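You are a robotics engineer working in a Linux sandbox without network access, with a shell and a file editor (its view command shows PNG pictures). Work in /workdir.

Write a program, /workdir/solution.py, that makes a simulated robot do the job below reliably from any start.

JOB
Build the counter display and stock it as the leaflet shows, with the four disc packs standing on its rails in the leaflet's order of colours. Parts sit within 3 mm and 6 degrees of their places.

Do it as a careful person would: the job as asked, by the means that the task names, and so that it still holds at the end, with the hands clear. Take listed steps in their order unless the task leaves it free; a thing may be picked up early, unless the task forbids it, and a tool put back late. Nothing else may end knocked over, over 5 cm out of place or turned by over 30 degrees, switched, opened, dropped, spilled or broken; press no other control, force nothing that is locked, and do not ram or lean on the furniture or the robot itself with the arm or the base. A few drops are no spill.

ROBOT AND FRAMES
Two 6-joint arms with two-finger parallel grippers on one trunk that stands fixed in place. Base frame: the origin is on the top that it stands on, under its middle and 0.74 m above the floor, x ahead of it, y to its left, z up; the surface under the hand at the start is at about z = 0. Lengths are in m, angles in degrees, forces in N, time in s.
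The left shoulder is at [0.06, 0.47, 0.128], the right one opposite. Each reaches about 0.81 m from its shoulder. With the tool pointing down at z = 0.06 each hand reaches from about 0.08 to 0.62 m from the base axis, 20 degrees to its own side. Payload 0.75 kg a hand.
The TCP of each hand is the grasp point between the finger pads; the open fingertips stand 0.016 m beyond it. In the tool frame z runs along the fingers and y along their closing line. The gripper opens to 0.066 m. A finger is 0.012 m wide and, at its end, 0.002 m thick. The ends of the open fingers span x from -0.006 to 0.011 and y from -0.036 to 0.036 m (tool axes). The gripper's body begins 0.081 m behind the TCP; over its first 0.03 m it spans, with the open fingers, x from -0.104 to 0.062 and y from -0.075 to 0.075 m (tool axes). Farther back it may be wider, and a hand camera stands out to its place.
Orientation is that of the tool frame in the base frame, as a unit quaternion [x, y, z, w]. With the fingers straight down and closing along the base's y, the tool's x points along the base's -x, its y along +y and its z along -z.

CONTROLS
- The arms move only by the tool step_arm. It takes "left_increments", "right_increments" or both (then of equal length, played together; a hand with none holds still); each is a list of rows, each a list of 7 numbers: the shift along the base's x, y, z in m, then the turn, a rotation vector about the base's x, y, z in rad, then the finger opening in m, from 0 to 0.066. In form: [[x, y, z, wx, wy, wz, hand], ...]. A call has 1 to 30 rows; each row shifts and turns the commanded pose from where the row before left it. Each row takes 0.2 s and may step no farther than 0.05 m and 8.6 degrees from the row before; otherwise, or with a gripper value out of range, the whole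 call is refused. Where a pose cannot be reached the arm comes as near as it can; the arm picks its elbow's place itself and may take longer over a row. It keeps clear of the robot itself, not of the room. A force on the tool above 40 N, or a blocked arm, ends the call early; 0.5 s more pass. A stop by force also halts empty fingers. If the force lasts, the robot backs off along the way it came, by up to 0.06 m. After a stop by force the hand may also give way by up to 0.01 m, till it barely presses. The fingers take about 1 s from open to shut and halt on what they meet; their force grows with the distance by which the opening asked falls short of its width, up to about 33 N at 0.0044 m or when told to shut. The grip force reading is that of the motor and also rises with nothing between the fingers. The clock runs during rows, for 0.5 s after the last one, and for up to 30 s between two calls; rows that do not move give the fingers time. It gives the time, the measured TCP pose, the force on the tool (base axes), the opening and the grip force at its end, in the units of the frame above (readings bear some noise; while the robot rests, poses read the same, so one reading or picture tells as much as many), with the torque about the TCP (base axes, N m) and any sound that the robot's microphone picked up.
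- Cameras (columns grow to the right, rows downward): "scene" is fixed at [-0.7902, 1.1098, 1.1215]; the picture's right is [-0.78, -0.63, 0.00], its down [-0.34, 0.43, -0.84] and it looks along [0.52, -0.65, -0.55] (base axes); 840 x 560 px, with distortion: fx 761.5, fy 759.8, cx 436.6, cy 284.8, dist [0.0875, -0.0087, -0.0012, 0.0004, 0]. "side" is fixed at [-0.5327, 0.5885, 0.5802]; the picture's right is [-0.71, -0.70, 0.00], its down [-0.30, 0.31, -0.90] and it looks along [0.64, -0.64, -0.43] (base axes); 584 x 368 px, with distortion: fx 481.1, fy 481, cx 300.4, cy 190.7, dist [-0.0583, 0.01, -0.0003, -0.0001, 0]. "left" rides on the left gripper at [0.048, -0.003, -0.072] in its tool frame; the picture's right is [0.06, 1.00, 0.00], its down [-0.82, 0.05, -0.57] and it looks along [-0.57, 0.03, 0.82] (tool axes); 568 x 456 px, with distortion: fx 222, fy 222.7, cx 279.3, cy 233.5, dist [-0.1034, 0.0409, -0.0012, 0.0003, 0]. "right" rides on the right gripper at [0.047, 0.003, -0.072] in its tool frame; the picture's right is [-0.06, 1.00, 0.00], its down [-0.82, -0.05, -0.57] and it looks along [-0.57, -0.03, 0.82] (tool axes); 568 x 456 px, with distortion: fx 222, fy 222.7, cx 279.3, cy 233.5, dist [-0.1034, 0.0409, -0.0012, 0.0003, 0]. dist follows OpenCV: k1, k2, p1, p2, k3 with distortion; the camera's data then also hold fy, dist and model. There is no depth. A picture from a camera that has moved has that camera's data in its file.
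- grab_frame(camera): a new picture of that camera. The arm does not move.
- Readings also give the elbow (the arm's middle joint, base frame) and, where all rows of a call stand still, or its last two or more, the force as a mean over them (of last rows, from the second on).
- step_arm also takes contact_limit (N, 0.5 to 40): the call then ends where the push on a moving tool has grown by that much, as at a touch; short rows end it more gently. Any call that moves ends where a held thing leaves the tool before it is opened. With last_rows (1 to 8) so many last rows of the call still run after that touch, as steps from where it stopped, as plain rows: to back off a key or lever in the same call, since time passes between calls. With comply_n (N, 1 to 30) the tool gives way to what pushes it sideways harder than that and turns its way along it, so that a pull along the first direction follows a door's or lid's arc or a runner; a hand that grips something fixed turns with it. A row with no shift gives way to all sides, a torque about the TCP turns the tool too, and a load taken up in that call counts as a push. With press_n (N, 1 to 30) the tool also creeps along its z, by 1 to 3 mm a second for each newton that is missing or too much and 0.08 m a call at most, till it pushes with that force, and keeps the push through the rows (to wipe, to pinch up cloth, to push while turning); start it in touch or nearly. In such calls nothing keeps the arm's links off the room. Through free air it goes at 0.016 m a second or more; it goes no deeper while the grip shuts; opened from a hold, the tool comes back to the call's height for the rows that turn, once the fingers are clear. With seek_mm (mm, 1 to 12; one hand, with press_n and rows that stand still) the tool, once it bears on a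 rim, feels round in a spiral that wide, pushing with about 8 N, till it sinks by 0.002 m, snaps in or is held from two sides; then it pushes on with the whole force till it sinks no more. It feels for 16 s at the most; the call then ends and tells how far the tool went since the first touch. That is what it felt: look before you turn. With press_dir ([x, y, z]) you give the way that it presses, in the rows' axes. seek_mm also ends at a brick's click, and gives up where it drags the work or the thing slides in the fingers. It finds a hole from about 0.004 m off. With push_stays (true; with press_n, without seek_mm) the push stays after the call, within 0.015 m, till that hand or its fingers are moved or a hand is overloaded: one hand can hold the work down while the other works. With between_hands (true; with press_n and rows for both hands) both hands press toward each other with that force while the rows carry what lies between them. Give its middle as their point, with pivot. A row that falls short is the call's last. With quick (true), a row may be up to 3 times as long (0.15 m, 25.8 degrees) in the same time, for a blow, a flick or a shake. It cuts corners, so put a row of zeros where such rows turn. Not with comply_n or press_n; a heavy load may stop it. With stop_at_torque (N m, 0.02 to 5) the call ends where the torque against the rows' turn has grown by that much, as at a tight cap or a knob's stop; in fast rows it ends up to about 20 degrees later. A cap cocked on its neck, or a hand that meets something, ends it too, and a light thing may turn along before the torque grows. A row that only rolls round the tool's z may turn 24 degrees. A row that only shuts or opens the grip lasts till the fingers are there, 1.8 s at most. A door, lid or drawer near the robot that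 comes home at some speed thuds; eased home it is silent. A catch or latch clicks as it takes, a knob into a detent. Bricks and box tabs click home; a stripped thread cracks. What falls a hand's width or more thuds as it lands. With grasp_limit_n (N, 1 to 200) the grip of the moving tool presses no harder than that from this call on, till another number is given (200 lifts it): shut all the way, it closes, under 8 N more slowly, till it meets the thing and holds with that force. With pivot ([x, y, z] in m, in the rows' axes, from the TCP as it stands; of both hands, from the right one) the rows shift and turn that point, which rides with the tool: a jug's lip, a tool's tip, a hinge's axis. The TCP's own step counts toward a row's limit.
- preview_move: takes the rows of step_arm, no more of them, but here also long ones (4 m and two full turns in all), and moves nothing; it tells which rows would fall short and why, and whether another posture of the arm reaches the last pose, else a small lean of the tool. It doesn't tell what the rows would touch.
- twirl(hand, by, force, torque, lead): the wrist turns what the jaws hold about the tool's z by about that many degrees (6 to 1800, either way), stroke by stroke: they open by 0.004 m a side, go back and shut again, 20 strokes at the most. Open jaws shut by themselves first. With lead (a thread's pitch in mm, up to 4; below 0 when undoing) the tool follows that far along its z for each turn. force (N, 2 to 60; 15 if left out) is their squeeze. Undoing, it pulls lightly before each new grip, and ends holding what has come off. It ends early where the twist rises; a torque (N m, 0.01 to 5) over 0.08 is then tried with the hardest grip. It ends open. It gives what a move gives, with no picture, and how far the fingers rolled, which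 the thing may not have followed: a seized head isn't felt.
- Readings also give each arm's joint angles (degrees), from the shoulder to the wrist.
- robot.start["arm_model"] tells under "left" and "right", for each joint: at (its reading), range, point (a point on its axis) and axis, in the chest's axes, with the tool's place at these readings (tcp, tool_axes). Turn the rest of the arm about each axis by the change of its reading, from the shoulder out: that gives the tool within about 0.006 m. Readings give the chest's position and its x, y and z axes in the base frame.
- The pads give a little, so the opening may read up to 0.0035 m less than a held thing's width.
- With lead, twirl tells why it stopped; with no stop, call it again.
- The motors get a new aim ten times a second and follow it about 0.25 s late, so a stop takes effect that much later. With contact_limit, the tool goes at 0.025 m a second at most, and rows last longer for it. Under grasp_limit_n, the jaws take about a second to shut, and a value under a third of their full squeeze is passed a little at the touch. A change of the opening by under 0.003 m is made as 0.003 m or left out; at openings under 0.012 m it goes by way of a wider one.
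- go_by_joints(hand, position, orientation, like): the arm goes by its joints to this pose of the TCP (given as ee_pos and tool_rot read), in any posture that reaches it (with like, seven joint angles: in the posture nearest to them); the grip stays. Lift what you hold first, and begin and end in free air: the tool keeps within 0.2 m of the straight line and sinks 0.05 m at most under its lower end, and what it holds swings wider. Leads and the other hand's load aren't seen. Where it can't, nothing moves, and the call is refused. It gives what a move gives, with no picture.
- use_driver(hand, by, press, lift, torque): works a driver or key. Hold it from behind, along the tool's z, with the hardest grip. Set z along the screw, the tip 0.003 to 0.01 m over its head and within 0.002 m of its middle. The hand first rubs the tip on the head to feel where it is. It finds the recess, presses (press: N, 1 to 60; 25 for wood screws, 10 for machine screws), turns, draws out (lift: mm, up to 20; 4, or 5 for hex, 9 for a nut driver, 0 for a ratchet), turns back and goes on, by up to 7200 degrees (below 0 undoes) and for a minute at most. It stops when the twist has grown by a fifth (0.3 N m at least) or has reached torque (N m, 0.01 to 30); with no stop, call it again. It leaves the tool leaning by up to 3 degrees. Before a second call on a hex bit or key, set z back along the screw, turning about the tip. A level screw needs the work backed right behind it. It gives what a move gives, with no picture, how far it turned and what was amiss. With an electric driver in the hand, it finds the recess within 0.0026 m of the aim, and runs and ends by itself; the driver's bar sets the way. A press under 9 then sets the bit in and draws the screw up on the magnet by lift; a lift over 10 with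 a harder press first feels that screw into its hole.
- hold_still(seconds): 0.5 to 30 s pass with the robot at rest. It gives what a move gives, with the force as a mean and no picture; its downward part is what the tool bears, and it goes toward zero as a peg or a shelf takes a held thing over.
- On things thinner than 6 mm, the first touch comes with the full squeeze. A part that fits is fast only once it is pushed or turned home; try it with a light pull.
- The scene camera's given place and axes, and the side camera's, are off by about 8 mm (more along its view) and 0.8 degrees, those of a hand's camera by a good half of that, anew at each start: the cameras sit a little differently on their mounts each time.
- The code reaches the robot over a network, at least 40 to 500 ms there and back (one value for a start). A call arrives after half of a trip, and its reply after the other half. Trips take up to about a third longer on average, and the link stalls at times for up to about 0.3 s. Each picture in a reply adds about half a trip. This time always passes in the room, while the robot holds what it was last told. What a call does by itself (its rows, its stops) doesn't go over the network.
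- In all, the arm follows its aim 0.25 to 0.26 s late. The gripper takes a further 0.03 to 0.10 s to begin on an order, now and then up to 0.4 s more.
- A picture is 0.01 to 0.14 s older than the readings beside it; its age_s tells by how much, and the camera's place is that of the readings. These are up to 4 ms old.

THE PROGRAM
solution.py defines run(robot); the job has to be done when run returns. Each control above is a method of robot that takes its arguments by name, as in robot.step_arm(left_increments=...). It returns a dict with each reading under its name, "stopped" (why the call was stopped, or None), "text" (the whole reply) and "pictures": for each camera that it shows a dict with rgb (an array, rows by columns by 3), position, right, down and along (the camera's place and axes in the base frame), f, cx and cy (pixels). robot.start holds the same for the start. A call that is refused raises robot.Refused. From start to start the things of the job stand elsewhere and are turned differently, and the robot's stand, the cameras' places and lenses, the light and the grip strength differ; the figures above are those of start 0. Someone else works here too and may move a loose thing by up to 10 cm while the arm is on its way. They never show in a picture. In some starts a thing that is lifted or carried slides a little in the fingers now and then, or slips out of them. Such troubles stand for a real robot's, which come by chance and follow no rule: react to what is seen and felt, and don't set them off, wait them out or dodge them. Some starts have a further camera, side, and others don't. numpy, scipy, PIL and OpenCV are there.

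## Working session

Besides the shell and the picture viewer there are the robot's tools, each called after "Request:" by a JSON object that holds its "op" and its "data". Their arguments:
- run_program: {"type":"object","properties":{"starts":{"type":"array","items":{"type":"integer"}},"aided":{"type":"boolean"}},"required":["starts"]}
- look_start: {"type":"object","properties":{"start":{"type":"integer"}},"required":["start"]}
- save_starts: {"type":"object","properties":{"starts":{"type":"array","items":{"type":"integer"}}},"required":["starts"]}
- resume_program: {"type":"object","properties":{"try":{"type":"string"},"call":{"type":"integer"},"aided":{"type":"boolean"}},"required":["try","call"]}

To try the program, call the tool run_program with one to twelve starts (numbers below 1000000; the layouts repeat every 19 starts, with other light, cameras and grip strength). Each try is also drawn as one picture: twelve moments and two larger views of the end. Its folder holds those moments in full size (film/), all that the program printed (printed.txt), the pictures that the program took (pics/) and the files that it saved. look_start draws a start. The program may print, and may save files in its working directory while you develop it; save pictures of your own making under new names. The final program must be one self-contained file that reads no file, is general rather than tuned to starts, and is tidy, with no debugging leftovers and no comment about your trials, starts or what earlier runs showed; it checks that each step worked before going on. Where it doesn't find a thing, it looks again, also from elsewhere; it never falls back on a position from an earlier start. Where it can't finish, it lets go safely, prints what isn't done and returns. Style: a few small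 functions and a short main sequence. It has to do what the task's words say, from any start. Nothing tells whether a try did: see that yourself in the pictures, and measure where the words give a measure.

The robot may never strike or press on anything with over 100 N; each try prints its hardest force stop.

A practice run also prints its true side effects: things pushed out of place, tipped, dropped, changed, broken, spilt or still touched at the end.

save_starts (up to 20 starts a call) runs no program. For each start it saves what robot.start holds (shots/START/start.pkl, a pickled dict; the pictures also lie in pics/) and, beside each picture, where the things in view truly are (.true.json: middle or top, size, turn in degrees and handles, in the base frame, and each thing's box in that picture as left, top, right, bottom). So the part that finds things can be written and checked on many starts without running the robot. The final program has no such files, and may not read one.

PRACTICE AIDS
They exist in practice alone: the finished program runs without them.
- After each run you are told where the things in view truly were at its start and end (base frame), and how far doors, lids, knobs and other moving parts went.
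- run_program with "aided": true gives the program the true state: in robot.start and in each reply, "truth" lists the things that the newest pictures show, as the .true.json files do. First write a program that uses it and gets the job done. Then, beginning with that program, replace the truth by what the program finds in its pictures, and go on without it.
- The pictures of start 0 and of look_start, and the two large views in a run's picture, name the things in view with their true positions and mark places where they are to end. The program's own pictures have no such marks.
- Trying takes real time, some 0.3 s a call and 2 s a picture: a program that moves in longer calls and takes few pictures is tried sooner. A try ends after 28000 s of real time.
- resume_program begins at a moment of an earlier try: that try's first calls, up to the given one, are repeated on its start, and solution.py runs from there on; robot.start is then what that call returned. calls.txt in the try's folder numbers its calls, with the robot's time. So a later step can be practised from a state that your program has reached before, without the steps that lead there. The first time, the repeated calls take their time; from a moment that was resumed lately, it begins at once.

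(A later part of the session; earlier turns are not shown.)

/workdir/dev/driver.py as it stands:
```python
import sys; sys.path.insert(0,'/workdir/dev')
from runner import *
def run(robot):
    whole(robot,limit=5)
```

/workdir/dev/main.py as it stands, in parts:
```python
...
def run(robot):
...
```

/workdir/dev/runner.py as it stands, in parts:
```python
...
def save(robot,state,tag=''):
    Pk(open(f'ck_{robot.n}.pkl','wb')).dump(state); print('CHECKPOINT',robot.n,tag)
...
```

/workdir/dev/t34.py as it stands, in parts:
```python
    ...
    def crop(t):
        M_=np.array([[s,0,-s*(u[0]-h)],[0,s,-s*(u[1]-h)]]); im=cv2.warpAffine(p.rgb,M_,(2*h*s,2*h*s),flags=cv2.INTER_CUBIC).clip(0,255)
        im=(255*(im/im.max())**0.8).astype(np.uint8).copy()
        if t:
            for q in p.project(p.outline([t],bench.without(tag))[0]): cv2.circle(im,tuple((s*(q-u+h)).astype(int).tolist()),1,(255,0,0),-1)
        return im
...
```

Request:
{"op": "run_program", "data": {"starts": [132,133,134,135,136,137,138,139,140,141]}}

```text
start 132: the program ran to its end; ended at 1528 s after 549 calls; force stops 0; side effects: none; picture: runs/045_start132/film.png
truly, at the start (base frame, m): display base middle [0.198, -0.03, 0.011], turned 101.0 degrees; display side middle [0.39, 0.228, 0.069], turned -83.0 degrees; display side middle [0.397, 0.174, 0.069], turned -83.0 degrees; price tag middle [0.398, 0.122, 0.025], turned -83.0 degrees; header sign middle [0.263, 0.251, 0.035], turned -85.0 degrees; beaded rail middle [0.23, -0.335, 0.019], turned -89.0 degrees; beaded rail middle [0.282, -0.334, 0.019], turned -89.0 degrees; disc pack middle [0.346, 0.035, 0.035], turned 50.0 degrees; disc pack middle [0.39, -0.071, 0.035], turned -88.0 degrees; disc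 pack middle [0.417, -0.486, 0.035], turned 137.0 degrees; disc pack middle [0.531, -0.409, 0.035], turned -49.0 degrees; parts rack middle [0.392, 0.173, 0.01], turned -83.0 degrees; pack rest middle [0.42, -0.295, 0.007], turned -90.0 degrees; rail rest middle [0.255, -0.334, 0.011], turned -89.0 degrees; sign rest middle [0.263, 0.251, 0.008], turned -85.0 degrees; leaflet middle [0.622, -0.037, 0.133], turned -91.0 degrees
truly, at the end (base frame, m): display base middle [0.2, -0.028, 0.011], turned 102.0 degrees; display side middle [0.213, -0.124, 0.071], turned 102.0 degrees; display side middle [0.172, 0.066, 0.071], turned 102.0 degrees; price tag middle [0.258, -0.015, 0.027], turned 102.0 degrees; header sign middle [0.148, -0.039, 0.13], turned 102.0 degrees; beaded rail middle [0.183, -0.031, 0.042], turned 102.0 degrees; beaded rail middle [0.231, -0.021, 0.042], turned 102.0 degrees; disc pack middle [0.22, -0.087, 0.073], turned 102.0 degrees; disc pack middle [0.211, -0.045, 0.073], turned -78.0 degrees; disc pack middle [0.203, -0.006, 0.073], turned 102.0 degrees; disc pack middle [0.194, 0.034, 0.073], turned -78.0 degrees; rail rest middle [0.255, -0.334, 0.011], turned -89.0 degrees; sign rest middle [0.263, 0.251, 0.008], turned -85.0 degrees; pack rest middle [0.42, -0.295, 0.007], turned -90.0 degrees; clamp bar middle [0.265, -0.72, 0.016], turned -90.0 degrees; parts rack middle [0.391, 0.174, 0.01], turned -84.0 degrees
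Looking again, as the right arm was stopped: stopped in row 22 (right hand): the held thing left the tool; the commanded pose is now the measured one.
The display is built and stocked: pink, white, yellow, green

start 133: the program ran to its end; ended at 1398 s after 481 calls; force stops 0; side effects: none; picture: runs/045_start133/film.png
truly, at the start (base frame, m): display base middle [0.238, 0.05, 0.011], turned -8.0 degrees; display side middle [0.351, 0.307, 0.069], turned -78.0 degrees; display side middle [0.363, 0.254, 0.069], turned -78.0 degrees; price tag middle [0.369, 0.202, 0.025], turned -78.0 degrees; header sign middle [0.215, 0.281, 0.035], turned -114.0 degrees; beaded rail middle [0.216, -0.246, 0.019], turned -86.0 degrees; beaded rail middle [0.268, -0.243, 0.019], turned -86.0 degrees; disc pack middle [0.269, -0.428, 0.035], turned -85.0 degrees; disc pack middle [0.04, -0.27, 0.035], turned 2.0 degrees; disc pack middle [0.1, -0.127, 0.035], turned -86.0 degrees; disc pack middle [0.425, -0.46, 0.035], turned -72.0 degrees; pack rest middle [0.37, -0.245, 0.007], turned -90.0 degrees; rail rest middle [0.241, -0.244, 0.011], turned -86.0 degrees; parts rack middle [0.358, 0.252, 0.01], turned -78.0 degrees; leaflet middle [0.569, -0.002, 0.133], turned -90.0 degrees; sign rest middle [0.215, 0.281, 0.008], turned -114.0 degrees
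truly, at the end (base frame, m): display base middle [0.235, 0.049, 0.011], turned -8.0 degrees; display side middle [0.333, 0.042, 0.071], turned -8.0 degrees; display side middle [0.14, 0.07, 0.071], turned -8.0 degrees; price tag middle [0.227, -0.01, 0.027], turned -8.0 degrees; header sign middle [0.243, 0.101, 0.13], turned -8.0 degrees; beaded rail middle [0.238, 0.066, 0.042], turned -8.0 degrees; beaded rail middle [0.231, 0.017, 0.042], turned -8.0 degrees; disc pack middle [0.173, 0.05, 0.073], turned -8.0 degrees; disc pack middle [0.213, 0.044, 0.073], turned -8.0 degrees; disc pack middle [0.255, 0.039, 0.073], turned -8.0 degrees; disc pack middle [0.296, 0.032, 0.073], turned -8.0 degrees; sign rest middle [0.215, 0.281, 0.008], turned -115.0 degrees; rail rest middle [0.242, -0.245, 0.011], turned -86.0 degrees; parts rack middle [0.355, 0.254, 0.01], turned -79.0 degrees; pack rest middle [0.37, -0.245, 0.007], turned -90.0 degrees; clamp bar middle [0.215, -0.67, 0.016], turned -90.0 degrees
The display is built and stocked: pink, white, yellow, green

start 134: the program ran to its end; ended at 1352 s after 472 calls; force stops 0; side effects: none; picture: runs/045_start134/film.png
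truly, at the start (base frame, m): display base middle [0.259, 0.025, 0.011], turned -150.0 degrees; display side middle [0.365, 0.308, 0.069], turned -96.0 degrees; display side middle [0.359, 0.253, 0.069], turned -96.0 degrees; price tag middle [0.349, 0.202, 0.025], turned -96.0 degrees; header sign middle [0.236, 0.276, 0.035], turned -68.0 degrees; beaded rail middle [0.222, -0.29, 0.019], turned -88.0 degrees; beaded rail middle [0.274, -0.288, 0.019], turned -88.0 degrees; disc pack middle [0.144, -0.235, 0.035], turned 148.0 degrees; disc pack middle [0.557, -0.246, 0.035], turned 27.0 degrees; disc pack middle [0.455, -0.377, 0.035], turned -99.0 degrees; disc pack middle [0.374, -0.215, 0.04], turned -87.0 degrees; pack rest middle [0.376, -0.242, 0.007], turned -87.0 degrees; rail rest middle [0.247, -0.289, 0.011], turned -88.0 degrees; leaflet middle [0.548, 0.022, 0.133], turned -88.0 degrees; parts rack middle [0.354, 0.254, 0.01], turned -96.0 degrees; sign rest middle [0.236, 0.276, 0.008], turned -68.0 degrees
truly, at the end (base frame, m): display base middle [0.26, 0.025, 0.011], turned -150.0 degrees; display side middle [0.348, 0.067, 0.071], turned -150.0 degrees; display side middle [0.179, -0.029, 0.071], turned -150.0 degrees; price tag middle [0.231, 0.077, 0.027], turned -150.0 degrees; header sign middle [0.286, -0.02, 0.13], turned -150.0 degrees; beaded rail middle [0.268, 0.01, 0.042], turned -150.0 degrees; beaded rail middle [0.244, 0.053, 0.042], turned -150.0 degrees; disc pack middle [0.31, 0.063, 0.073], turned -150.0 degrees; disc pack middle [0.274, 0.042, 0.073], turned 30.0 degrees; disc pack middle [0.239, 0.022, 0.073], turned 30.0 degrees; disc pack middle [0.203, 0.001, 0.073], turned 30.0 degrees; rail rest middle [0.246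, -0.29, 0.011], turned -88.0 degrees; sign rest middle [0.235, 0.277, 0.008], turned -68.0 degrees; parts rack middle [0.354, 0.256, 0.01], turned -96.0 degrees; pack rest middle [0.376, -0.242, 0.007], turned -87.0 degrees; clamp bar middle [0.215, -0.67, 0.016], turned -90.0 degrees
The display is built and stocked: pink, white, yellow, green

start 135: the program ran to its end; ended at 1366 s after 496 calls; force stops 0; side effects: none; picture: runs/045_start135/film.png
truly, at the start (base frame, m): display base middle [0.308, 0.02, 0.011], turned -90.0 degrees; display side middle [0.388, 0.349, 0.069], turned -112.0 degrees; display side middle [0.367, 0.298, 0.069], turned -112.0 degrees; price tag middle [0.343, 0.252, 0.025], turned -112.0 degrees; header sign middle [0.156, 0.218, 0.035], turned -88.0 degrees; beaded rail middle [0.146, -0.258, 0.019], turned -72.0 degrees; beaded rail middle [0.195, -0.243, 0.019], turned -72.0 degrees; disc pack middle [0.168, -0.042, 0.035], turned 126.0 degrees; disc pack middle [0.412, 0.006, 0.035], turned -13.0 degrees; disc pack middle [0.501, -0.388, 0.035], turned 21.0 degrees; disc pack middle [0.37, -0.154, 0.041], turned 60.0 degrees; pack rest middle [0.375, -0.241, 0.007], turned -87.0 degrees; rail rest middle [0.17, -0.251, 0.011], turned -72.0 degrees; leaflet middle [0.56, 0.058, 0.133], turned -91.0 degrees; parts rack middle [0.363, 0.3, 0.01], turned -112.0 degrees; sign rest middle [0.156, 0.218, 0.008], turned -88.0 degrees
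truly, at the end (base frame, m): display base middle [0.306, 0.021, 0.011], turned -90.0 degrees; display side middle [0.314, -0.075, 0.071], turned -90.0 degrees; display side middle [0.313, 0.119, 0.071], turned -90.0 degrees; price tag middle [0.246, 0.021, 0.027], turned -90.0 degrees; header sign middle [0.358, 0.022, 0.13], turned 91.0 degrees; beaded rail middle [0.323, 0.022, 0.042], turned -90.0 degrees; beaded rail middle [0.274, 0.021, 0.042], turned 90.0 degrees; disc pack middle [0.298, 0.084, 0.073], turned 90.0 degrees; disc pack middle [0.298, 0.042, 0.073], turned 90.0 degrees; disc pack middle [0.299, 0.001, 0.073], turned -90.0 degrees; disc pack middle [0.299, -0.04, 0.073], turned 90.0 degrees; parts rack middle [0.363, 0.3, 0.01], turned -112.0 degrees; rail rest middle [0.171, -0.251, 0.011], turned -73.0 degrees; sign rest middle [0.157, 0.218, 0.008], turned -88.0 degrees; pack rest middle [0.374, -0.241, 0.007], turned -87.0 degrees; clamp bar middle [0.215, -0.67, 0.016], turned -90.0 degrees
The display is built and stocked: pink, white, yellow, green

start 136: the program ran to its end; ended at 1314 s after 479 calls; force stops 0; side effects: none; picture: runs/045_start136/film.png
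truly, at the start (base frame, m): display base middle [0.279, 0.02, 0.011], turned -87.0 degrees; display side middle [0.377, 0.349, 0.069], turned -112.0 degrees; display side middle [0.357, 0.299, 0.069], turned -112.0 degrees; price tag middle [0.332, 0.252, 0.025], turned -112.0 degrees; header sign middle [0.218, 0.317, 0.035], turned -79.0 degrees; beaded rail middle [0.202, -0.274, 0.019], turned -99.0 degrees; beaded rail middle [0.253, -0.282, 0.019], turned -99.0 degrees; disc pack middle [0.265, -0.454, 0.035], turned 14.0 degrees; disc pack middle [0.419, -0.071, 0.035], turned -156.0 degrees; disc pack middle [0.435, -0.38, 0.035], turned -19.0 degrees; disc pack middle [0.132, -0.017, 0.035], turned -140.0 degrees; pack rest middle [0.37, -0.245, 0.007], turned -90.0 degrees; rail rest middle [0.227, -0.278, 0.011], turned -99.0 degrees; parts rack middle [0.352, 0.3, 0.01], turned -112.0 degrees; sign rest middle [0.218, 0.317, 0.008], turned -79.0 degrees; leaflet middle [0.566, 0.034, 0.133], turned -87.0 degrees
truly, at the end (base frame, m): display base middle [0.279, 0.022, 0.011], turned -86.0 degrees; display side middle [0.293, -0.075, 0.071], turned -86.0 degrees; display side middle [0.28, 0.119, 0.071], turned -86.0 degrees; price tag middle [0.219, 0.019, 0.027], turned -86.0 degrees; header sign middle [0.331, 0.025, 0.13], turned -86.0 degrees; beaded rail middle [0.296, 0.023, 0.042], turned -86.0 degrees; beaded rail middle [0.247, 0.02, 0.042], turned -86.0 degrees; disc pack middle [0.268, 0.083, 0.073], turned 94.0 degrees; disc pack middle [0.27, 0.042, 0.073], turned -86.0 degrees; disc pack middle [0.273, 0.002, 0.073], turned 94.0 degrees; disc pack middle [0.275, -0.041, 0.073], turned -86.0 degrees; sign rest middle [0.217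, 0.317, 0.008], turned -79.0 degrees; rail rest middle [0.228, -0.279, 0.011], turned -99.0 degrees; parts rack middle [0.352, 0.301, 0.01], turned -112.0 degrees; pack rest middle [0.37, -0.245, 0.007], turned -90.0 degrees; clamp bar middle [0.215, -0.67, 0.016], turned -90.0 degrees
The display is built and stocked: pink, white, yellow, green

start 137: the program ran to its end; ended at 1341 s after 489 calls; force stops 0; side effects: none; picture: runs/045_start137/film.png
truly, at the start (base frame, m): display base middle [0.35, 0.019, 0.011], turned -101.0 degrees; display side middle [0.394, 0.35, 0.069], turned -88.0 degrees; display side middle [0.396, 0.295, 0.069], turned -88.0 degrees; price tag middle [0.393, 0.243, 0.025], turned -88.0 degrees; header sign middle [0.247, 0.332, 0.035], turned -125.0 degrees; beaded rail middle [0.162, -0.224, 0.019], turned -91.0 degrees; beaded rail middle [0.214, -0.225, 0.019], turned -91.0 degrees; disc pack middle [0.46, -0.367, 0.035], turned 92.0 degrees; disc pack middle [0.187, 0.125, 0.035], turned 45.0 degrees; disc pack middle [0.283, -0.432, 0.035], turned -101.0 degrees; disc pack middle [0.214, 0.024, 0.035], turned -24.0 degrees; leaflet middle [0.559, -0.019, 0.133], turned -89.0 degrees; pack rest middle [0.37, -0.245, 0.007], turned -90.0 degrees; rail rest middle [0.187, -0.225, 0.011], turned -91.0 degrees; sign rest middle [0.247, 0.332, 0.008], turned -125.0 degrees; parts rack middle [0.391, 0.294, 0.01], turned -88.0 degrees
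truly, at the end (base frame, m): display base middle [0.348, 0.02, 0.011], turned -101.0 degrees; display side middle [0.373, 0.115, 0.071], turned -101.0 degrees; display side middle [0.337, -0.076, 0.071], turned -101.0 degrees; price tag middle [0.289, 0.032, 0.027], turned -101.0 degrees; header sign middle [0.4, 0.011, 0.13], turned -101.0 degrees; beaded rail middle [0.317, 0.027, 0.042], turned -101.0 degrees; beaded rail middle [0.365, 0.018, 0.042], turned -101.0 degrees; disc pack middle [0.352, 0.083, 0.073], turned 79.0 degrees; disc pack middle [0.344, 0.042, 0.073], turned -101.0 degrees; disc pack middle [0.337, 0.003, 0.073], turned 79.0 degrees; disc pack middle [0.329, -0.038, 0.073], turned 79.0 degrees; sign rest middle [0.245, 0.332, 0.008], turned -125.0 degrees; parts rack middle [0.39, 0.295, 0.01], turned -88.0 degrees; rail rest middle [0.188, -0.225, 0.011], turned -91.0 degrees; pack rest middle [0.37, -0.245, 0.007], turned -90.0 degrees; clamp bar middle [0.215, -0.67, 0.016], turned -90.0 degrees
The display is built and stocked: pink, white, yellow, green

start 138: the program ran to its end; ended at 1418 s after 479 calls; force stops 0; side effects: none; picture: runs/045_start138/film.png
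truly, at the start (base frame, m): display base middle [0.236, -0.027, 0.011], turned -92.0 degrees; display side middle [0.409, 0.286, 0.069], turned -80.0 degrees; display side middle [0.418, 0.232, 0.069], turned -80.0 degrees; price tag middle [0.422, 0.18, 0.025], turned -80.0 degrees; header sign middle [0.256, 0.268, 0.035], turned -79.0 degrees; beaded rail middle [0.194, -0.277, 0.019], turned -108.0 degrees; beaded rail middle [0.243, -0.293, 0.019], turned -108.0 degrees; disc pack middle [0.485, -0.327, 0.035], turned 146.0 degrees; disc pack middle [0.41, -0.405, 0.035], turned 141.0 degrees; disc pack middle [0.394, -0.061, 0.035], turned -28.0 degrees; disc pack middle [0.36, 0.054, 0.035], turned -44.0 degrees; parts rack middle [0.414, 0.231, 0.01], turned -80.0 degrees; sign rest middle [0.256, 0.268, 0.008], turned -79.0 degrees; pack rest middle [0.394, -0.276, 0.007], turned -85.0 degrees; rail rest middle [0.218, -0.285, 0.011], turned -108.0 degrees; leaflet middle [0.619, -0.03, 0.133], turned -90.0 degrees
truly, at the end (base frame, m): display base middle [0.235, -0.028, 0.011], turned -92.0 degrees; display side middle [0.239, -0.125, 0.071], turned -92.0 degrees; display side middle [0.247, 0.069, 0.071], turned -92.0 degrees; price tag middle [0.175, -0.025, 0.027], turned -92.0 degrees; header sign middle [0.288, -0.03, 0.13], turned -92.0 degrees; beaded rail middle [0.252, -0.029, 0.042], turned -92.0 degrees; beaded rail middle [0.203, -0.025, 0.042], turned 88.0 degrees; disc pack middle [0.23, 0.035, 0.073], turned -92.0 degrees; disc pack middle [0.229, -0.007, 0.073], turned -92.0 degrees; disc pack middle [0.227, -0.047, 0.073], turned 88.0 degrees; disc pack middle [0.225, -0.089, 0.073], turned -92.0 degrees; rail rest middle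 [0.219, -0.286, 0.011], turned -108.0 degrees; sign rest middle [0.252, 0.267, 0.008], turned -79.0 degrees; pack rest middle [0.394, -0.276, 0.007], turned -85.0 degrees; parts rack middle [0.413, 0.235, 0.01], turned -79.0 degrees; clamp bar middle [0.265, -0.72, 0.016], turned -90.0 degrees
The display is built and stocked: pink, white, yellow, green

start 139: the program ran to its end; ended at 1731 s after 639 calls; force stops 0; side effects: none; picture: runs/045_start139/film.png
truly, at the start (base frame, m): display base middle [0.411, -0.016, 0.011], turned 98.0 degrees; display side middle [0.396, 0.262, 0.069], turned -85.0 degrees; display side middle [0.401, 0.207, 0.069], turned -85.0 degrees; price tag middle [0.401, 0.155, 0.025], turned -85.0 degrees; header sign middle [0.262, 0.244, 0.035], turned -97.0 degrees; beaded rail middle [0.279, -0.35, 0.019], turned -80.0 degrees; beaded rail middle [0.33, -0.341, 0.019], turned -80.0 degrees; disc pack middle [0.412, -0.518, 0.035], turned -6.0 degrees; disc pack middle [0.221, -0.147, 0.035], turned 15.0 degrees; disc pack middle [0.539, -0.376, 0.035], turned -21.0 degrees; disc pack middle [0.117, -0.284, 0.035], turned -57.0 degrees; pack rest middle [0.42, -0.295, 0.007], turned -90.0 degrees; rail rest middle [0.304, -0.346, 0.011], turned -80.0 degrees; parts rack middle [0.396, 0.207, 0.01], turned -85.0 degrees; sign rest middle [0.262, 0.244, 0.008], turned -97.0 degrees; leaflet middle [0.621, -0.005, 0.133], turned -88.0 degrees
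truly, at the end (base frame, m): display base middle [0.242, 0.021, 0.011], turned 168.0 degrees; display side middle [0.335, -0.008, 0.071], turned 167.0 degrees; display side middle [0.146, 0.034, 0.071], turned 168.0 degrees; price tag middle [0.255, 0.079, 0.027], turned 168.0 degrees; header sign middle [0.231, -0.031, 0.13], turned -12.0 degrees; beaded rail middle [0.239, 0.004, 0.042], turned 168.0 degrees; beaded rail middle [0.249, 0.052, 0.042], turned -12.0 degrees; disc pack middle [0.305, 0.014, 0.073], turned -12.0 degrees; disc pack middle [0.265, 0.023, 0.073], turned -12.0 degrees; disc pack middle [0.223, 0.032, 0.073], turned -12.0 degrees; disc pack middle [0.183, 0.041, 0.073], turned -12.0 degrees; rail rest middle [0.303, -0.346, 0.011], turned -79.0 degrees; sign rest middle [0.262, 0.244, 0.008], turned -98.0 degrees; pack rest middle [0.42, -0.295, 0.007], turned -90.0 degrees; parts rack middle [0.395, 0.211, 0.01], turned -85.0 degrees; clamp bar middle [0.265, -0.72, 0.016], turned -90.0 degrees
Looking again, as the tag is not where it was.
The display is built and stocked: pink, white, yellow, green

start 140: the program ran to its end; ended at 1332 s after 480 calls; force stops 0; side effects: none; picture: runs/045_start140/film.png
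truly, at the start (base frame, m): display base middle [0.288, 0.023, 0.011], turned -79.0 degrees; display side middle [0.381, 0.321, 0.069], turned -103.0 degrees; display side middle [0.369, 0.267, 0.069], turned -103.0 degrees; price tag middle [0.353, 0.218, 0.025], turned -103.0 degrees; header sign middle [0.213, 0.33, 0.035], turned -77.0 degrees; beaded rail middle [0.226, -0.29, 0.019], turned -95.0 degrees; beaded rail middle [0.278, -0.294, 0.019], turned -95.0 degrees; disc pack middle [0.449, -0.369, 0.035], turned -87.0 degrees; disc pack middle [0.462, -0.296, 0.035], turned 0.0 degrees; disc pack middle [0.111, -0.076, 0.035], turned 24.0 degrees; disc pack middle [0.421, -0.047, 0.035], turned -2.0 degrees; pack rest middle [0.37, -0.245, 0.007], turned -90.0 degrees; parts rack middle [0.364, 0.268, 0.01], turned -103.0 degrees; rail rest middle [0.252, -0.292, 0.011], turned -95.0 degrees; leaflet middle [0.569, -0.001, 0.133], turned -92.0 degrees; sign rest middle [0.213, 0.33, 0.008], turned -77.0 degrees
truly, at the end (base frame, m): display base middle [0.288, 0.022, 0.011], turned -79.0 degrees; display side middle [0.314, -0.071, 0.071], turned -79.0 degrees; display side middle [0.277, 0.119, 0.071], turned -79.0 degrees; price tag middle [0.229, 0.011, 0.027], turned -79.0 degrees; header sign middle [0.339, 0.033, 0.13], turned -79.0 degrees; beaded rail middle [0.304, 0.025, 0.042], turned -79.0 degrees; beaded rail middle [0.256, 0.016, 0.042], turned 101.0 degrees; disc pack middle [0.269, 0.081, 0.073], turned 101.0 degrees; disc pack middle [0.277, 0.041, 0.073], turned -79.0 degrees; disc pack middle [0.284, 0.0, 0.073], turned 101.0 degrees; disc pack middle [0.292, -0.04, 0.073], turned -79.0 degrees; sign rest middle [0.213,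 0.33, 0.008], turned -77.0 degrees; rail rest middle [0.251, -0.292, 0.011], turned -95.0 degrees; parts rack middle [0.363, 0.269, 0.01], turned -102.0 degrees; pack rest middle [0.37, -0.245, 0.007], turned -90.0 degrees; clamp bar middle [0.215, -0.67, 0.016], turned -90.0 degrees
The display is built and stocked: pink, white, yellow, green

start 141: the program ran to its end; ended at 1285 s after 481 calls; force stops 0; side effects: none; picture: runs/045_start141/film.png
truly, at the start (base frame, m): display base middle [0.3, 0.028, 0.011], turned -89.0 degrees; display side middle [0.356, 0.321, 0.069], turned -86.0 degrees; display side middle [0.359, 0.266, 0.069], turned -86.0 degrees; price tag middle [0.358, 0.214, 0.025], turned -86.0 degrees; header sign middle [0.098, 0.186, 0.035], turned -126.0 degrees; beaded rail middle [0.195, -0.259, 0.019], turned -78.0 degrees; beaded rail middle [0.246, -0.248, 0.019], turned -78.0 degrees; disc pack middle [0.195, -0.027, 0.035], turned -173.0 degrees; disc pack middle [0.125, -0.018, 0.035], turned 108.0 degrees; disc pack middle [0.25, -0.429, 0.035], turned -37.0 degrees; disc pack middle [0.446, -0.363, 0.035], turned 31.0 degrees; pack rest middle [0.37, -0.245, 0.007], turned -90.0 degrees; parts rack middle [0.354, 0.266, 0.01], turned -86.0 degrees; rail rest middle [0.22, -0.254, 0.011], turned -78.0 degrees; leaflet middle [0.567, 0.07, 0.133], turned -88.0 degrees; sign rest middle [0.098, 0.186, 0.008], turned -126.0 degrees
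truly, at the end (base frame, m): display base middle [0.299, 0.03, 0.011], turned -89.0 degrees; display side middle [0.305, 0.127, 0.071], turned -89.0 degrees; display side middle [0.309, -0.067, 0.071], turned -89.0 degrees; price tag middle [0.239, 0.029, 0.027], turned -89.0 degrees; header sign middle [0.352, 0.031, 0.13], turned 91.0 degrees; beaded rail middle [0.267, 0.029, 0.042], turned -89.0 degrees; beaded rail middle [0.316, 0.03, 0.042], turned -89.0 degrees; disc pack middle [0.291, 0.092, 0.073], turned -89.0 degrees; disc pack middle [0.291, 0.049, 0.073], turned 91.0 degrees; disc pack middle [0.292, 0.008, 0.073], turned 91.0 degrees; disc pack middle [0.293, -0.032, 0.073], turned 91.0 degrees; rail rest middle [0.22, -0.254, 0.011], turned -78.0 degrees; parts rack middle [0.352, 0.267, 0.01], turned -87.0 degrees; pack rest middle [0.37, -0.245, 0.007], turned -90.0 degrees; clamp bar middle [0.215, -0.67, 0.016], turned -90.0 degrees; sign rest middle [0.098, 0.186, 0.008], turned -126.0 degrees
The display is built and stocked: pink, white, yellow, green
```

```bash
cd /workdir; cat > dev/t47.py <<'EOF'
"""End errors from the reported true poses (mm, degrees): base, 2 sides, tag, sign, 2 rails, 4 packs."""
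import numpy as np,sys
def check(name,v):
    v=np.array(v,float).reshape(11,4); a=np.radians(v[0,3])
    s=v[1,:2]-v[2,:2]; b=np.arctan2(s[1],s[0]); a=b if np.cos(b-a)>0 else b+np.pi
    R=np.array([[np.cos(a),-np.sin(a)],[np.sin(a),np.cos(a)]])
    o=np.mean([v[0,:2]+R@[0,2.5],v[1:3,:2].mean(0)-R@[0,5]],0)
    p=np.c_[(v[1:,:2]-o)@R,v[1:,2]]
    G=[[(-97,5,71),(97,5,71)]]*2+[[(0,-61.7,27)],[(0,50,130)]]+[[(0,14,42),(0,-34,42)]]*2+[[(41.5*(i-1.5),-10,73)] for i in range(4)]
    e=[min(np.linalg.norm(q-g) for g in gs) for q,gs in zip(p,G)]
    t=(v[1:,3]-v[0,3]+180)%360-180; t[3:]=(t[3:]+90)%180-90
    print(name,'mm',np.round(e,1),'worst deg',abs(t).max())
for l in open(sys.argv[1]):
    w=l.split(); check(w[0],w[1:])
EOF
cat > /tmp/end045.txt <<'EOF'
132 200 -28 11 102 213 -124 71 102 172 66 71 102 258 -15 27 102 148 -39 130 102 183 -31 42 102 231 -21 42 102 220 -87 73 102 211 -45 73 -78 203 -6 73 102 194 34 73 -78
133 235 49 11 -8 333 42 71 -8 140 70 71 -8 227 -10 27 -8 243 101 130 -8 238 66 42 -8 231 17 42 -8 173 50 73 -8 213 44 73 -8 255 39 73 -8 296 32 73 -8
134 260 25 11 -150 348 67 71 -150 179 -29 71 -150 231 77 27 -150 286 -20 130 -150 268 10 42 -150 244 53 42 -150 310 63 73 -150 274 42 73 30 239 22 73 30 203 1 73 30
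135 306 21 11 -90 314 -75 71 -90 313 119 71 -90 246 21 27 -90 358 22 130 91 323 22 42 -90 274 21 42 90 298 84 73 90 298 42 73 90 299 1 73 -90 299 -40 73 90
136 279 22 11 -86 293 -75 71 -86 280 119 71 -86 219 19 27 -86 331 25 130 -86 296 23 42 -86 247 20 42 -86 268 83 73 94 270 42 73 -86 273 2 73 94 275 -41 73 -86
137 348 20 11 -101 373 115 71 -101 337 -76 71 -101 289 32 27 -101 400 11 130 -101 317 27 42 -101 365 18 42 -101 352 83 73 79 344 42 73 -101 337 3 73 79 329 -38 73 79
138 235 -28 11 -92 239 -125 71 -92 247 69 71 -92 175 -25 27 -92 288 -30 130 -92 252 -29 42 -92 203 -25 42 88 230 35 73 -92 229 -7 73 -92 227 -47 73 88 225 -89 73 -92
139 242 21 11 168 335 -8 71 167 146 34 71 168 255 79 27 168 231 -31 130 -12 239 4 42 168 249 52 42 -12 305 14 73 -12 265 23 73 -12 223 32 73 -12 183 41 73 -12
140 288 22 11 -79 314 -71 71 -79 277 119 71 -79 229 11 27 -79 339 33 130 -79 304 25 42 -79 256 16 42 101 269 81 73 101 277 41 73 -79 284 0 73 101 292 -40 73 -79
141 299 30 11 -89 305 127 71 -89 309 -67 71 -89 239 29 27 -89 352 31 130 91 267 29 42 -89 316 30 42 -89 291 92 73 -89 291 49 73 91 292 8 73 91 293 -32 73 91
EOF
python dev/t47.py /tmp/end045.txt
python - <<'EOF'
import glob
from PIL import Image, ImageDraw
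fs=[sorted(glob.glob(d+'/film/*.png'))[-1] for d in sorted(glob.glob('/workdir/runs/045_*'))]
print(Image.open(fs[0]).size)
S=Image.new('RGB',(4*450,3*390))
for i,f in enumerate(fs):
    im=Image.open(f).convert('RGB'); w,h=im.size
    im=im.crop((int(.28*w),int(.27*h),int(.68*w),int(.79*h))).resize((450,390),Image.LANCZOS); ImageDraw.Draw(im).text((4,4),f.split('/')[3],fill='yellow'); S.paste(im,(i%4*450,i//4*390))
S.save('/tmp/ends045.png')
EOF
```

```text
132 mm [0.1 0.5 0.3 0.6 0.8 0.3 0.4 1.5 0.2 0.7] worst deg 0.0
133 mm [0.8 0.3 0.4 0.4 1.  0.7 0.6 0.7 0.7 0.5] worst deg 0.0
134 mm [0.4 0.3 0.4 0.4 0.9 0.5 0.6 0.2 1.  0.9] worst deg 0.0
135 mm [0.5 0.5 0.8 0.6 0.7 0.6 0.4 0.4 0.5 0.8] worst deg 1.0
136 mm [0.5 0.  1.5 0.5 0.5 0.7 0.7 0.1 1.5 0.7] worst deg 0.0
137 mm [0.6 0.3 0.9 0.7 0.7 1.1 0.  0.4 1.6 1.3] worst deg 0.0
138 mm [0.3 0.3 1.2 0.3 0.5 1.7 0.5 0.4 1.3 0.8] worst deg 0.0
139 mm [0.3 0.5 0.6 0.5 0.8 0.6 0.7 1.2 0.7 0.5] worst deg 1.0
140 mm [0.5 0.1 1.  0.9 0.5 1.2 1.  0.3 0.8 0.7] worst deg 0.0
141 mm [0.3 0.3 1.1 0.3 0.8 0.4 0.5 1.5 1.  0.5] worst deg 0.0
(640, 400)
```

View /tmp/ends045.png

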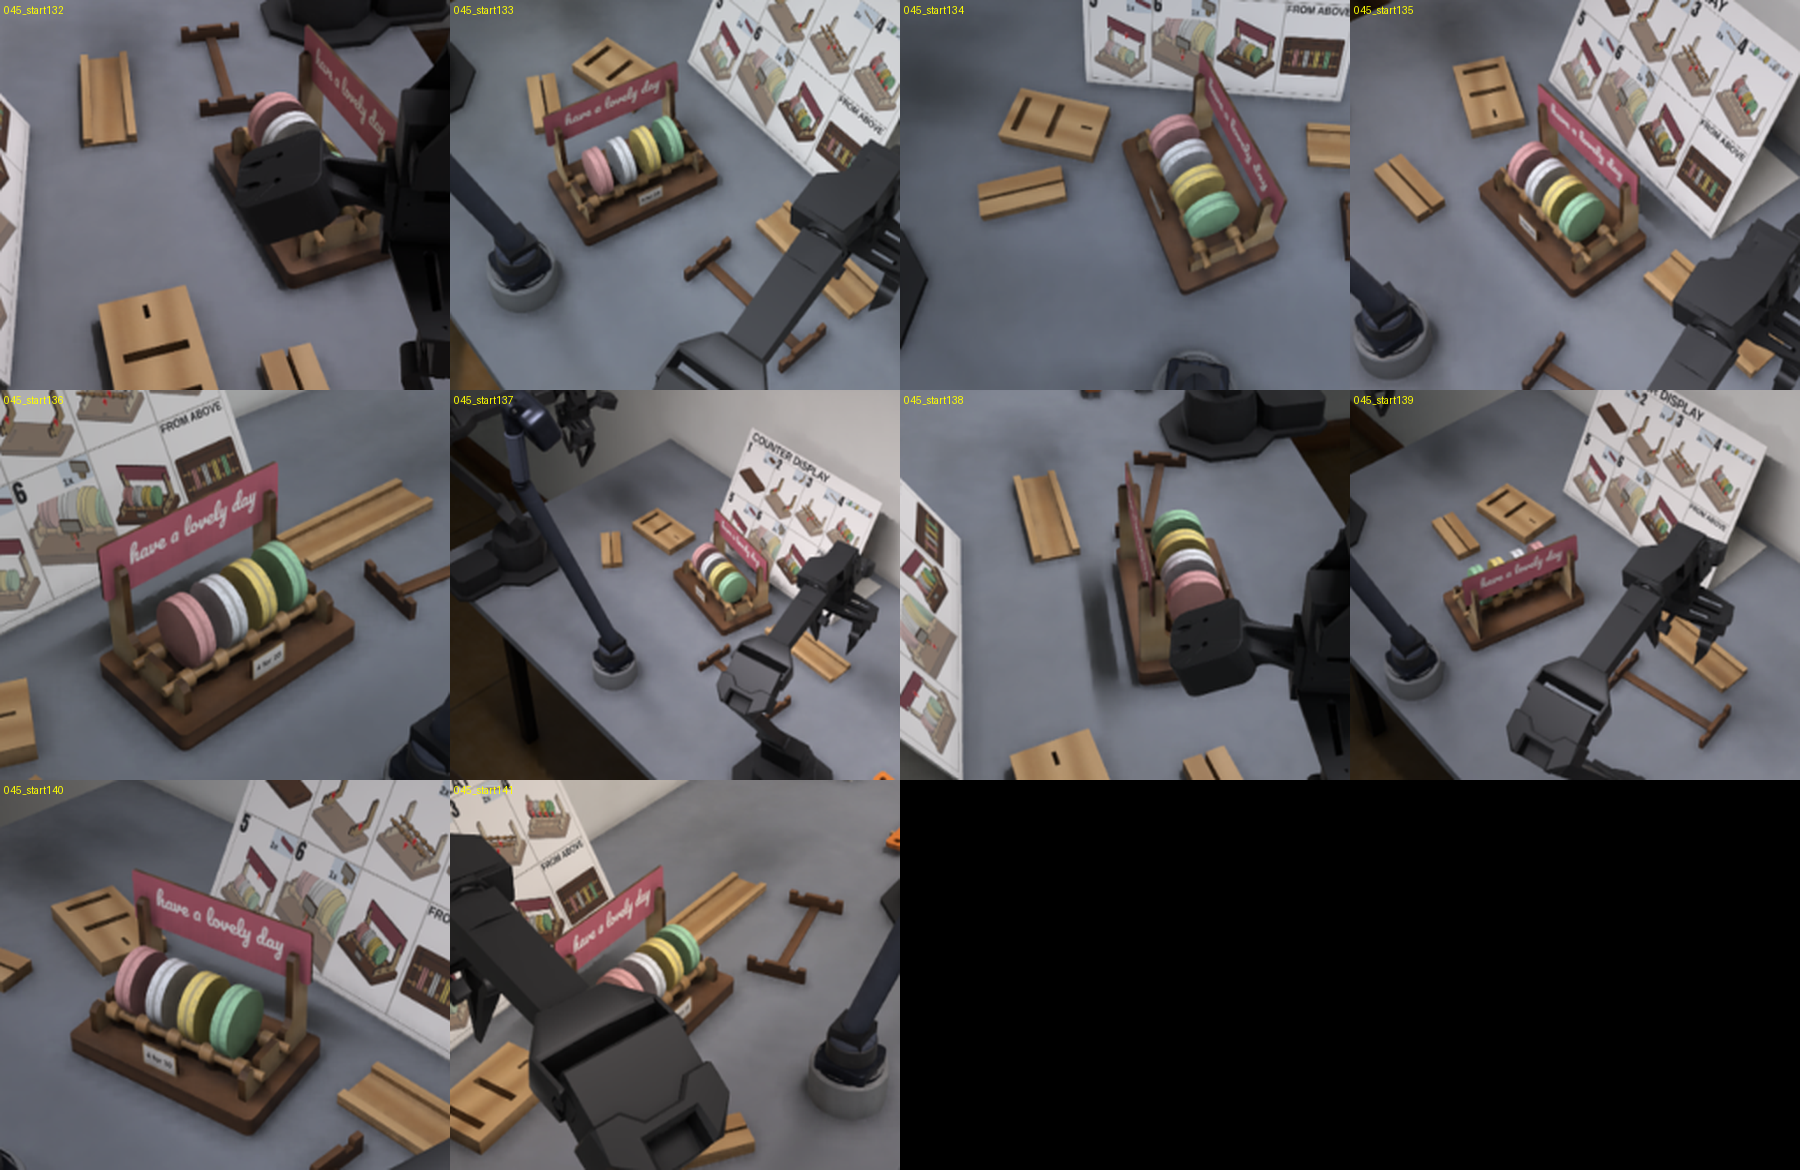

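```bash
cd /workdir; head -5 runs/045_start132/calls.txt | cut -c1-200; grep -n "go_by\|stopp" runs/045_start132/calls.txt | cut -c1-200; grep -n "go_by\|stopp" runs/045_start139/calls.txt | cut -c1-200; ls runs/045_start132/pics | grep png | tr '\n' ' ' | cut -c1-2500; echo; ls runs/045_start139/pics | grep png | tail -50 | tr '\n' ' '
```

```text
1 5.8 s step_arm
2 6.7 s go_by_joints
3 10.7 s step_arm
4 11.5 s go_by_joints
5 16.6 s step_arm
2:2 6.7 s go_by_joints
4:4 11.5 s go_by_joints
372:372 1029.3 s go_by_joints
376:376 1038.5 s go_by_joints
377:377 1039.3 s go_by_joints
2:2 6.3 s go_by_joints
4:4 10.9 s go_by_joints
531:531 1404.3 s go_by_joints
532:532 1405.0 s go_by_joints
000_left.png 000_right.png 000_scene.png 000_side.png 009_left.png 011_left.png 014_left.png 016_left.png 019_left.png 023_left.png 026_left.png 030_right.png 033_right.png 035_right.png 038_right.png 041_right.png 045_right.png 047_right.png 052_left.png 055_left.png 057_left.png 060_left.png 064_left.png 066_left.png 069_left.png 071_left.png 074_left.png 076_left.png 081_right.png 084_right.png 086_right.png 088_right.png 091_right.png 093_right.png 095_right.png 098_right.png 100_right.png 104_right.png 108_left.png 122_left.png 123_right.png 136_right.png 139_left.png 140_right.png 151_left.png 152_right.png 161_left.png 164_right.png 168_left.png 179_left.png 182_left.png 183_right.png 195_left.png 196_right.png 204_left.png 207_right.png 211_right.png 218_right.png 223_left.png 224_right.png 237_left.png 238_right.png 245_left.png 249_right.png 252_right.png 262_right.png 265_left.png 266_right.png 281_left.png 282_right.png 290_left.png 293_right.png 297_right.png 310_right.png 313_left.png 314_right.png 322_left.png 323_right.png 331_left.png 334_right.png 338_right.png 348_right.png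 351_left.png 352_right.png 361_left.png 362_right.png 369_left.png 373_right.png 376_right.png 383_right.png 388_left.png 389_right.png 398_left.png 399_right.png 407_left.png 411_right.png 414_right.png 428_left.png 431_left.png 433_left.png 435_left.png 438_left.png 442_right.png 444_right.png 446_right.png 448_right.png 450_right.png 454_left.png 457_right.png 461_right.png 472_left.png 473_right.png 487_left.png 490_left.png 491_right.png 499_left.png 500_right.png 509_left.png 512_right.png 515_left.png 524_left.png 527_left.png 528_right.png 545_left.png 546_right.png 553_left.png 557_right.png 560_left.png 571_left.png 574_left.png 575_right.png 592_left.png 597_right.png 601_left.png 604_right.png 

448_left.png 449_right.png 457_left.png 458_right.png 465_left.png 468_right.png 471_left.png 482_left.png 485_left.png 486_right.png 504_left.png 505_right.png 512_left.png 515_right.png 518_left.png 527_left.png 530_left.png 531_right.png 544_left.png 545_right.png 561_left.png 565_right.png 569_left.png 572_right.png 577_left.png 581_right.png 589_left.png 591_left.png 593_left.png 596_left.png 598_left.png 601_right.png 603_right.png 606_right.png 609_right.png 611_right.png 614_left.png 618_right.png 622_left.png 632_left.png 633_right.png 648_left.png 649_right.png 663_left.png 666_left.png 667_right.png 683_left.png 687_right.png 692_left.png 696_right.png 
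```

```bash
cd /workdir; python - <<'EOF'
from PIL import Image, ImageDraw
def sheet(run,names,out,cols=4):
    S=Image.new('RGB',(cols*426,-(-len(names)//cols)*342))
    for i,n in enumerate(names):
        im=Image.open(f'/workdir/runs/{run}/pics/{n}.png').convert('RGB').resize((426,342),Image.LANCZOS); ImageDraw.Draw(im).text((4,4),run[-3:]+' '+n,fill='yellow'); S.paste(im,(i%cols*426,i//cols*342))
    S.save(out)
sheet('045_start132',['414_right','431_left','444_right','461_right'],'/tmp/a132.png')
sheet('045_start139',['518_left','527_left','530_left','531_right','544_left','545_right','561_left','565_right','577_left','622_left','632_left','633_right'],'/tmp/a139.png')
EOF
```

```text
(no output)
```

View /tmp/a132.png

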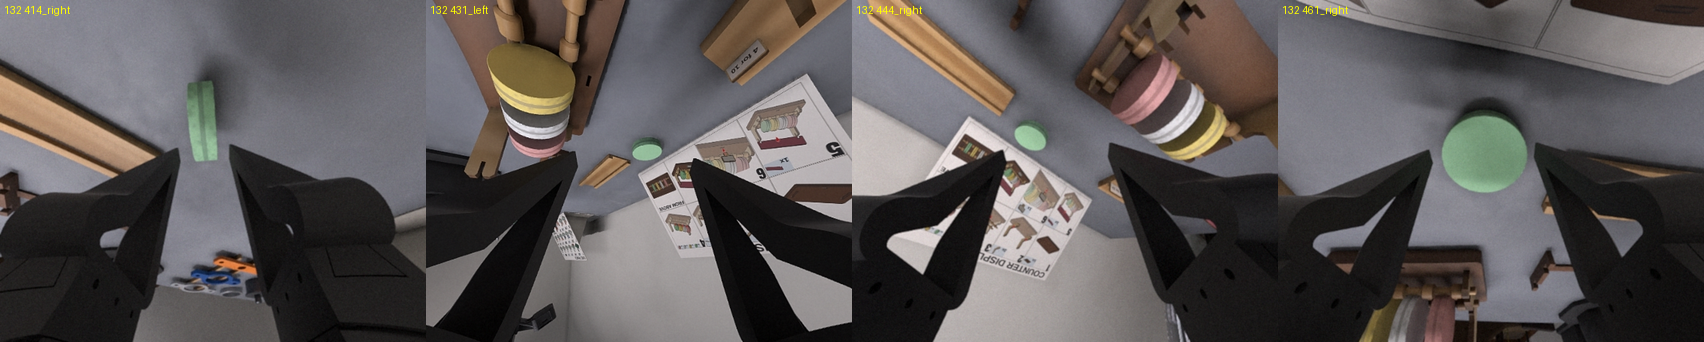

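View /tmp/a139.png

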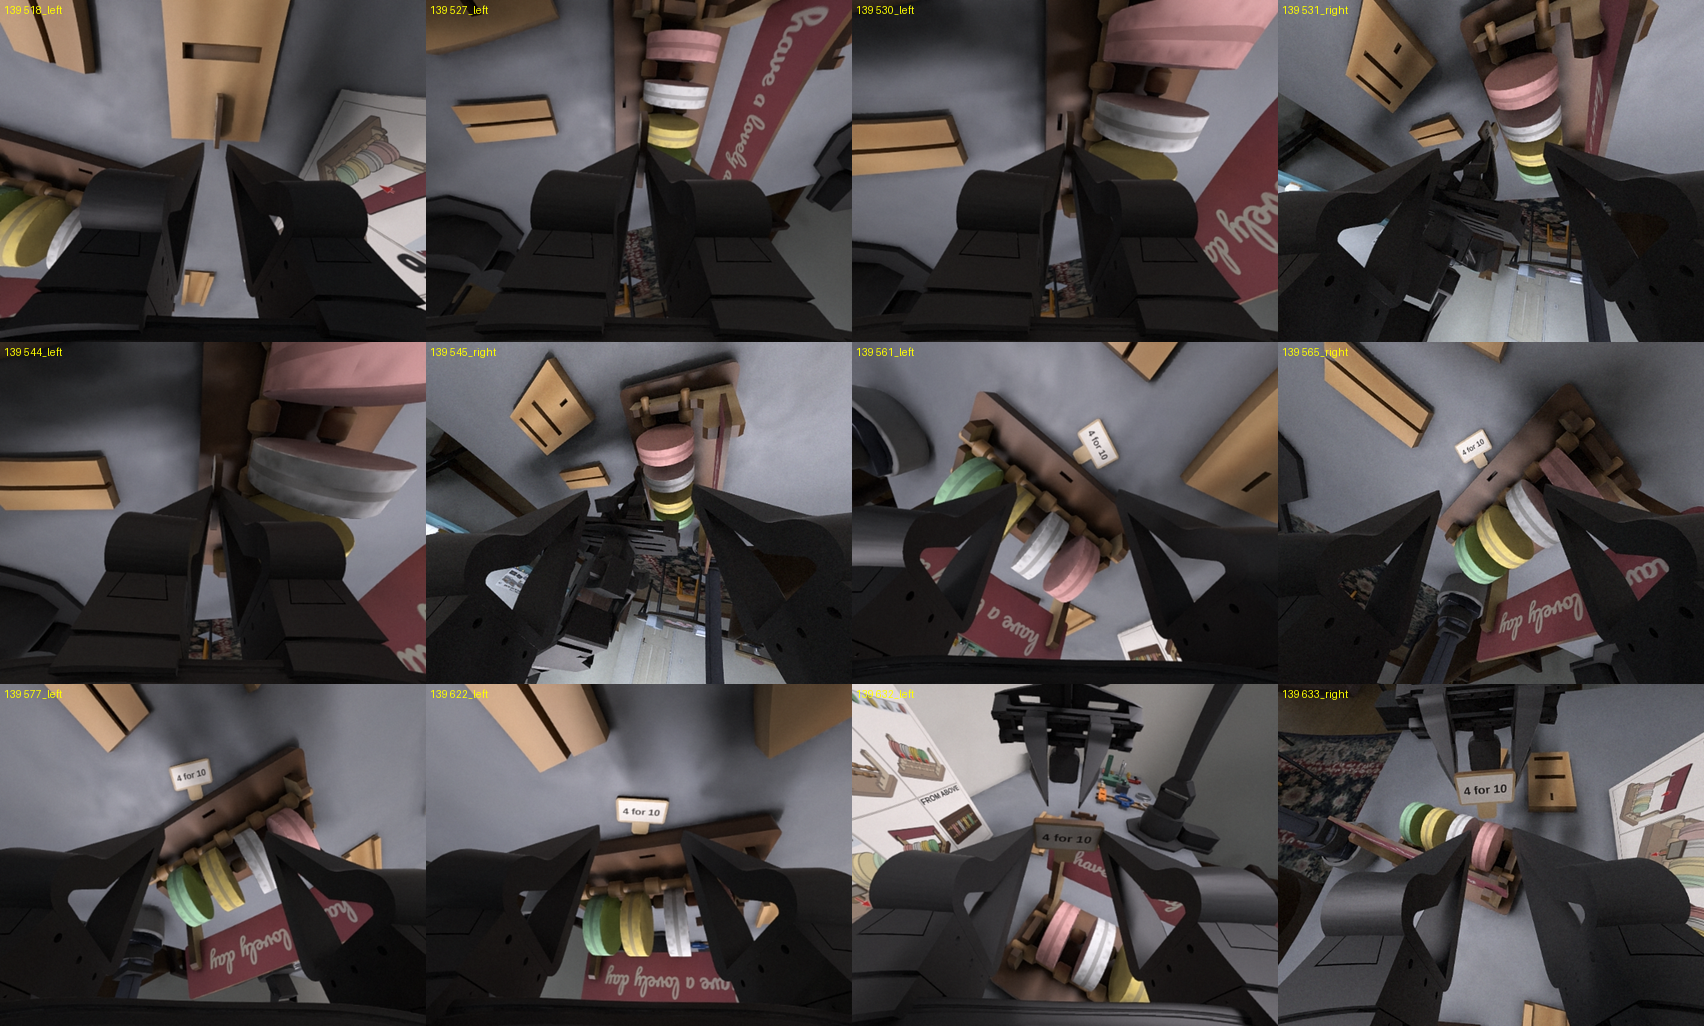

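```bash
cd /workdir; cat > dev/t48.py <<'EOF'
"""Tag insertions: the last readings before letting go, and what the inspection then saw."""
import glob,re,numpy as np
good=[]
for f in sorted(glob.glob('/workdir/runs/0[34]*/debug.txt')):
    run=f.split('/')[-2]; name=None; buf=[]
    if run<'031': continue
    for l in open(f):
        m=re.match(r'(side|rail|pack|sign|tag) ',l)
        if m: name=m[1]; buf=[]; head=l.strip()
        if name!='tag': continue
        w=l.split()
        if w and w[0]=='down': buf=buf[-1:] if buf and buf[-1].startswith('grip') else []
        if w and w[0] in('grip','down','drag','yaw','deeper'): buf.append(' '.join(w))
        if l.startswith('   inspected tag') and buf:
            ok=float(w[2])>0.45 and float(w[-1])<4
            if ok: good.append(np.array(re.findall(r'\[([^\]]*)\]',buf[-1])[0].split(),float))
            else: print(run,head,*buf,' '.join(w),sep='\n   ')
            buf=[]
good=np.array(good); print(len(good)); print(np.percentile(good,[0,5,50,95,100],0).round(1))
EOF
python dev/t48.py
```

```text
033_start73
   tag   0.40 left 1.00 grip 5 left 0.40 grip 5  9 16
   grip 1 0.73 [ 0.7 -0. 0.9 -0.7 -0.4 0.3]
   down [ -1.7 -6.5 -0. -10.6 12.2 0.9]
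   drag [ 1.4 -1.4 -2.1 -10.5 11.8 0.8]
   yaw [ 0.6 -1.2 -2.8 -10.4 11.6 0.6]
   deeper [ 1.5 -0.4 -4. -1. 7.7 0. ]
   deeper [ 0.4 -0.2 -5.8 -0.5 6.2 0.3]
   inspected tag 0.76 [ 2.2 2.2 -3.1 -0.5 0.7 1.6] 4.6
034_start76
   tag   0.64 left 0.96 grip 2 left 0.67 grip 2  11 18
   grip 1 0.77 [ 0.9 0. -0.4 0. -0.7 -0.1]
   down [-0.6 -2.7 -0.8 -9.7 11.3 0.5]
   drag [ 0.4 0.3 -3. -9.4 11.5 0.1]
   yaw [ 0.2 1.1 -3.8 -9.1 11.4 0.4]
   deeper [ 0.9 2.3 -4.2 1. 7.1 -0.3]
   deeper [ 0.9 1.8 -6.1 0.5 5.8 -0.3]
   inspected tag 0.66 [ 1.6 0.7 -3.9 -2.5 1.7 2.7] 5.0
038_start95
   tag   0.64 left 0.96 grip 2 left 0.66 grip 2  11 18
   grip 8 0.66 [-1. 0.3 -0.3 -0.4 0.3 -0.3]
   down [-0.8 -2.2 -1.1 -9.7 11.4 0.7]
   drag [ 0.6 1.2 -2.7 -9.4 11.5 0.6]
   yaw [ 0.5 1.4 -2.5 -9.1 11.6 0.8]
   deeper [ 0.7 1.9 -2.5 0.8 7.4 -0. ]
   deeper [ 0.1 0.8 -6.1 0.3 5.8 -0.1]
   inspected tag 0.65 [-0.1 3.5 1.7 11.2 -0.1 -0. ] 6.4
040_start104
   tag   0.17 right 1.00 grip 63 left 0.77 grip 4 HANDOVER 1 15
   grip 8 0.61 [-2.3 0.1 -0.3 -0.4 -2.3 0.4]
   down [ -3. -3.9 0.4 -10.2 12.2 0.9]
   drag [-0.2 -0.1 0.1 -9.9 12.4 1.7]
   yaw [ 0.4 -0.4 -2.9 -9.9 12.1 1.8]
   deeper [ 0.5 -0.4 -4.2 0. 7.9 -0.2]
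   deeper [-0.1 -0.3 -6.2 -0.1 6.3 -0. ]
   inspected tag 0.57 [-1.3 4.4 -0.7 9.2 2.2 1.2] 6.8
67
[[-1.4 -1.1 -8.9 -0.4  5.4 -0.5]
 [-0.7 -0.5 -7.8 -0.3  5.6 -0.4]
 [ 0.2  0.6 -6.6  0.1  5.9  0. ]
 [ 1.6  2.4 -5.8  0.6  6.3  0.4]
 [ 3.7  4.4 -4.5  0.7  6.4  0.6]]
```

```bash
cd /workdir
cp solution.py dev/final_045.py; cp -r src /tmp/src_045; sed 's/limit=5/limit=12/' dev/driver.py > solution.py
```

```text
(no output)
```

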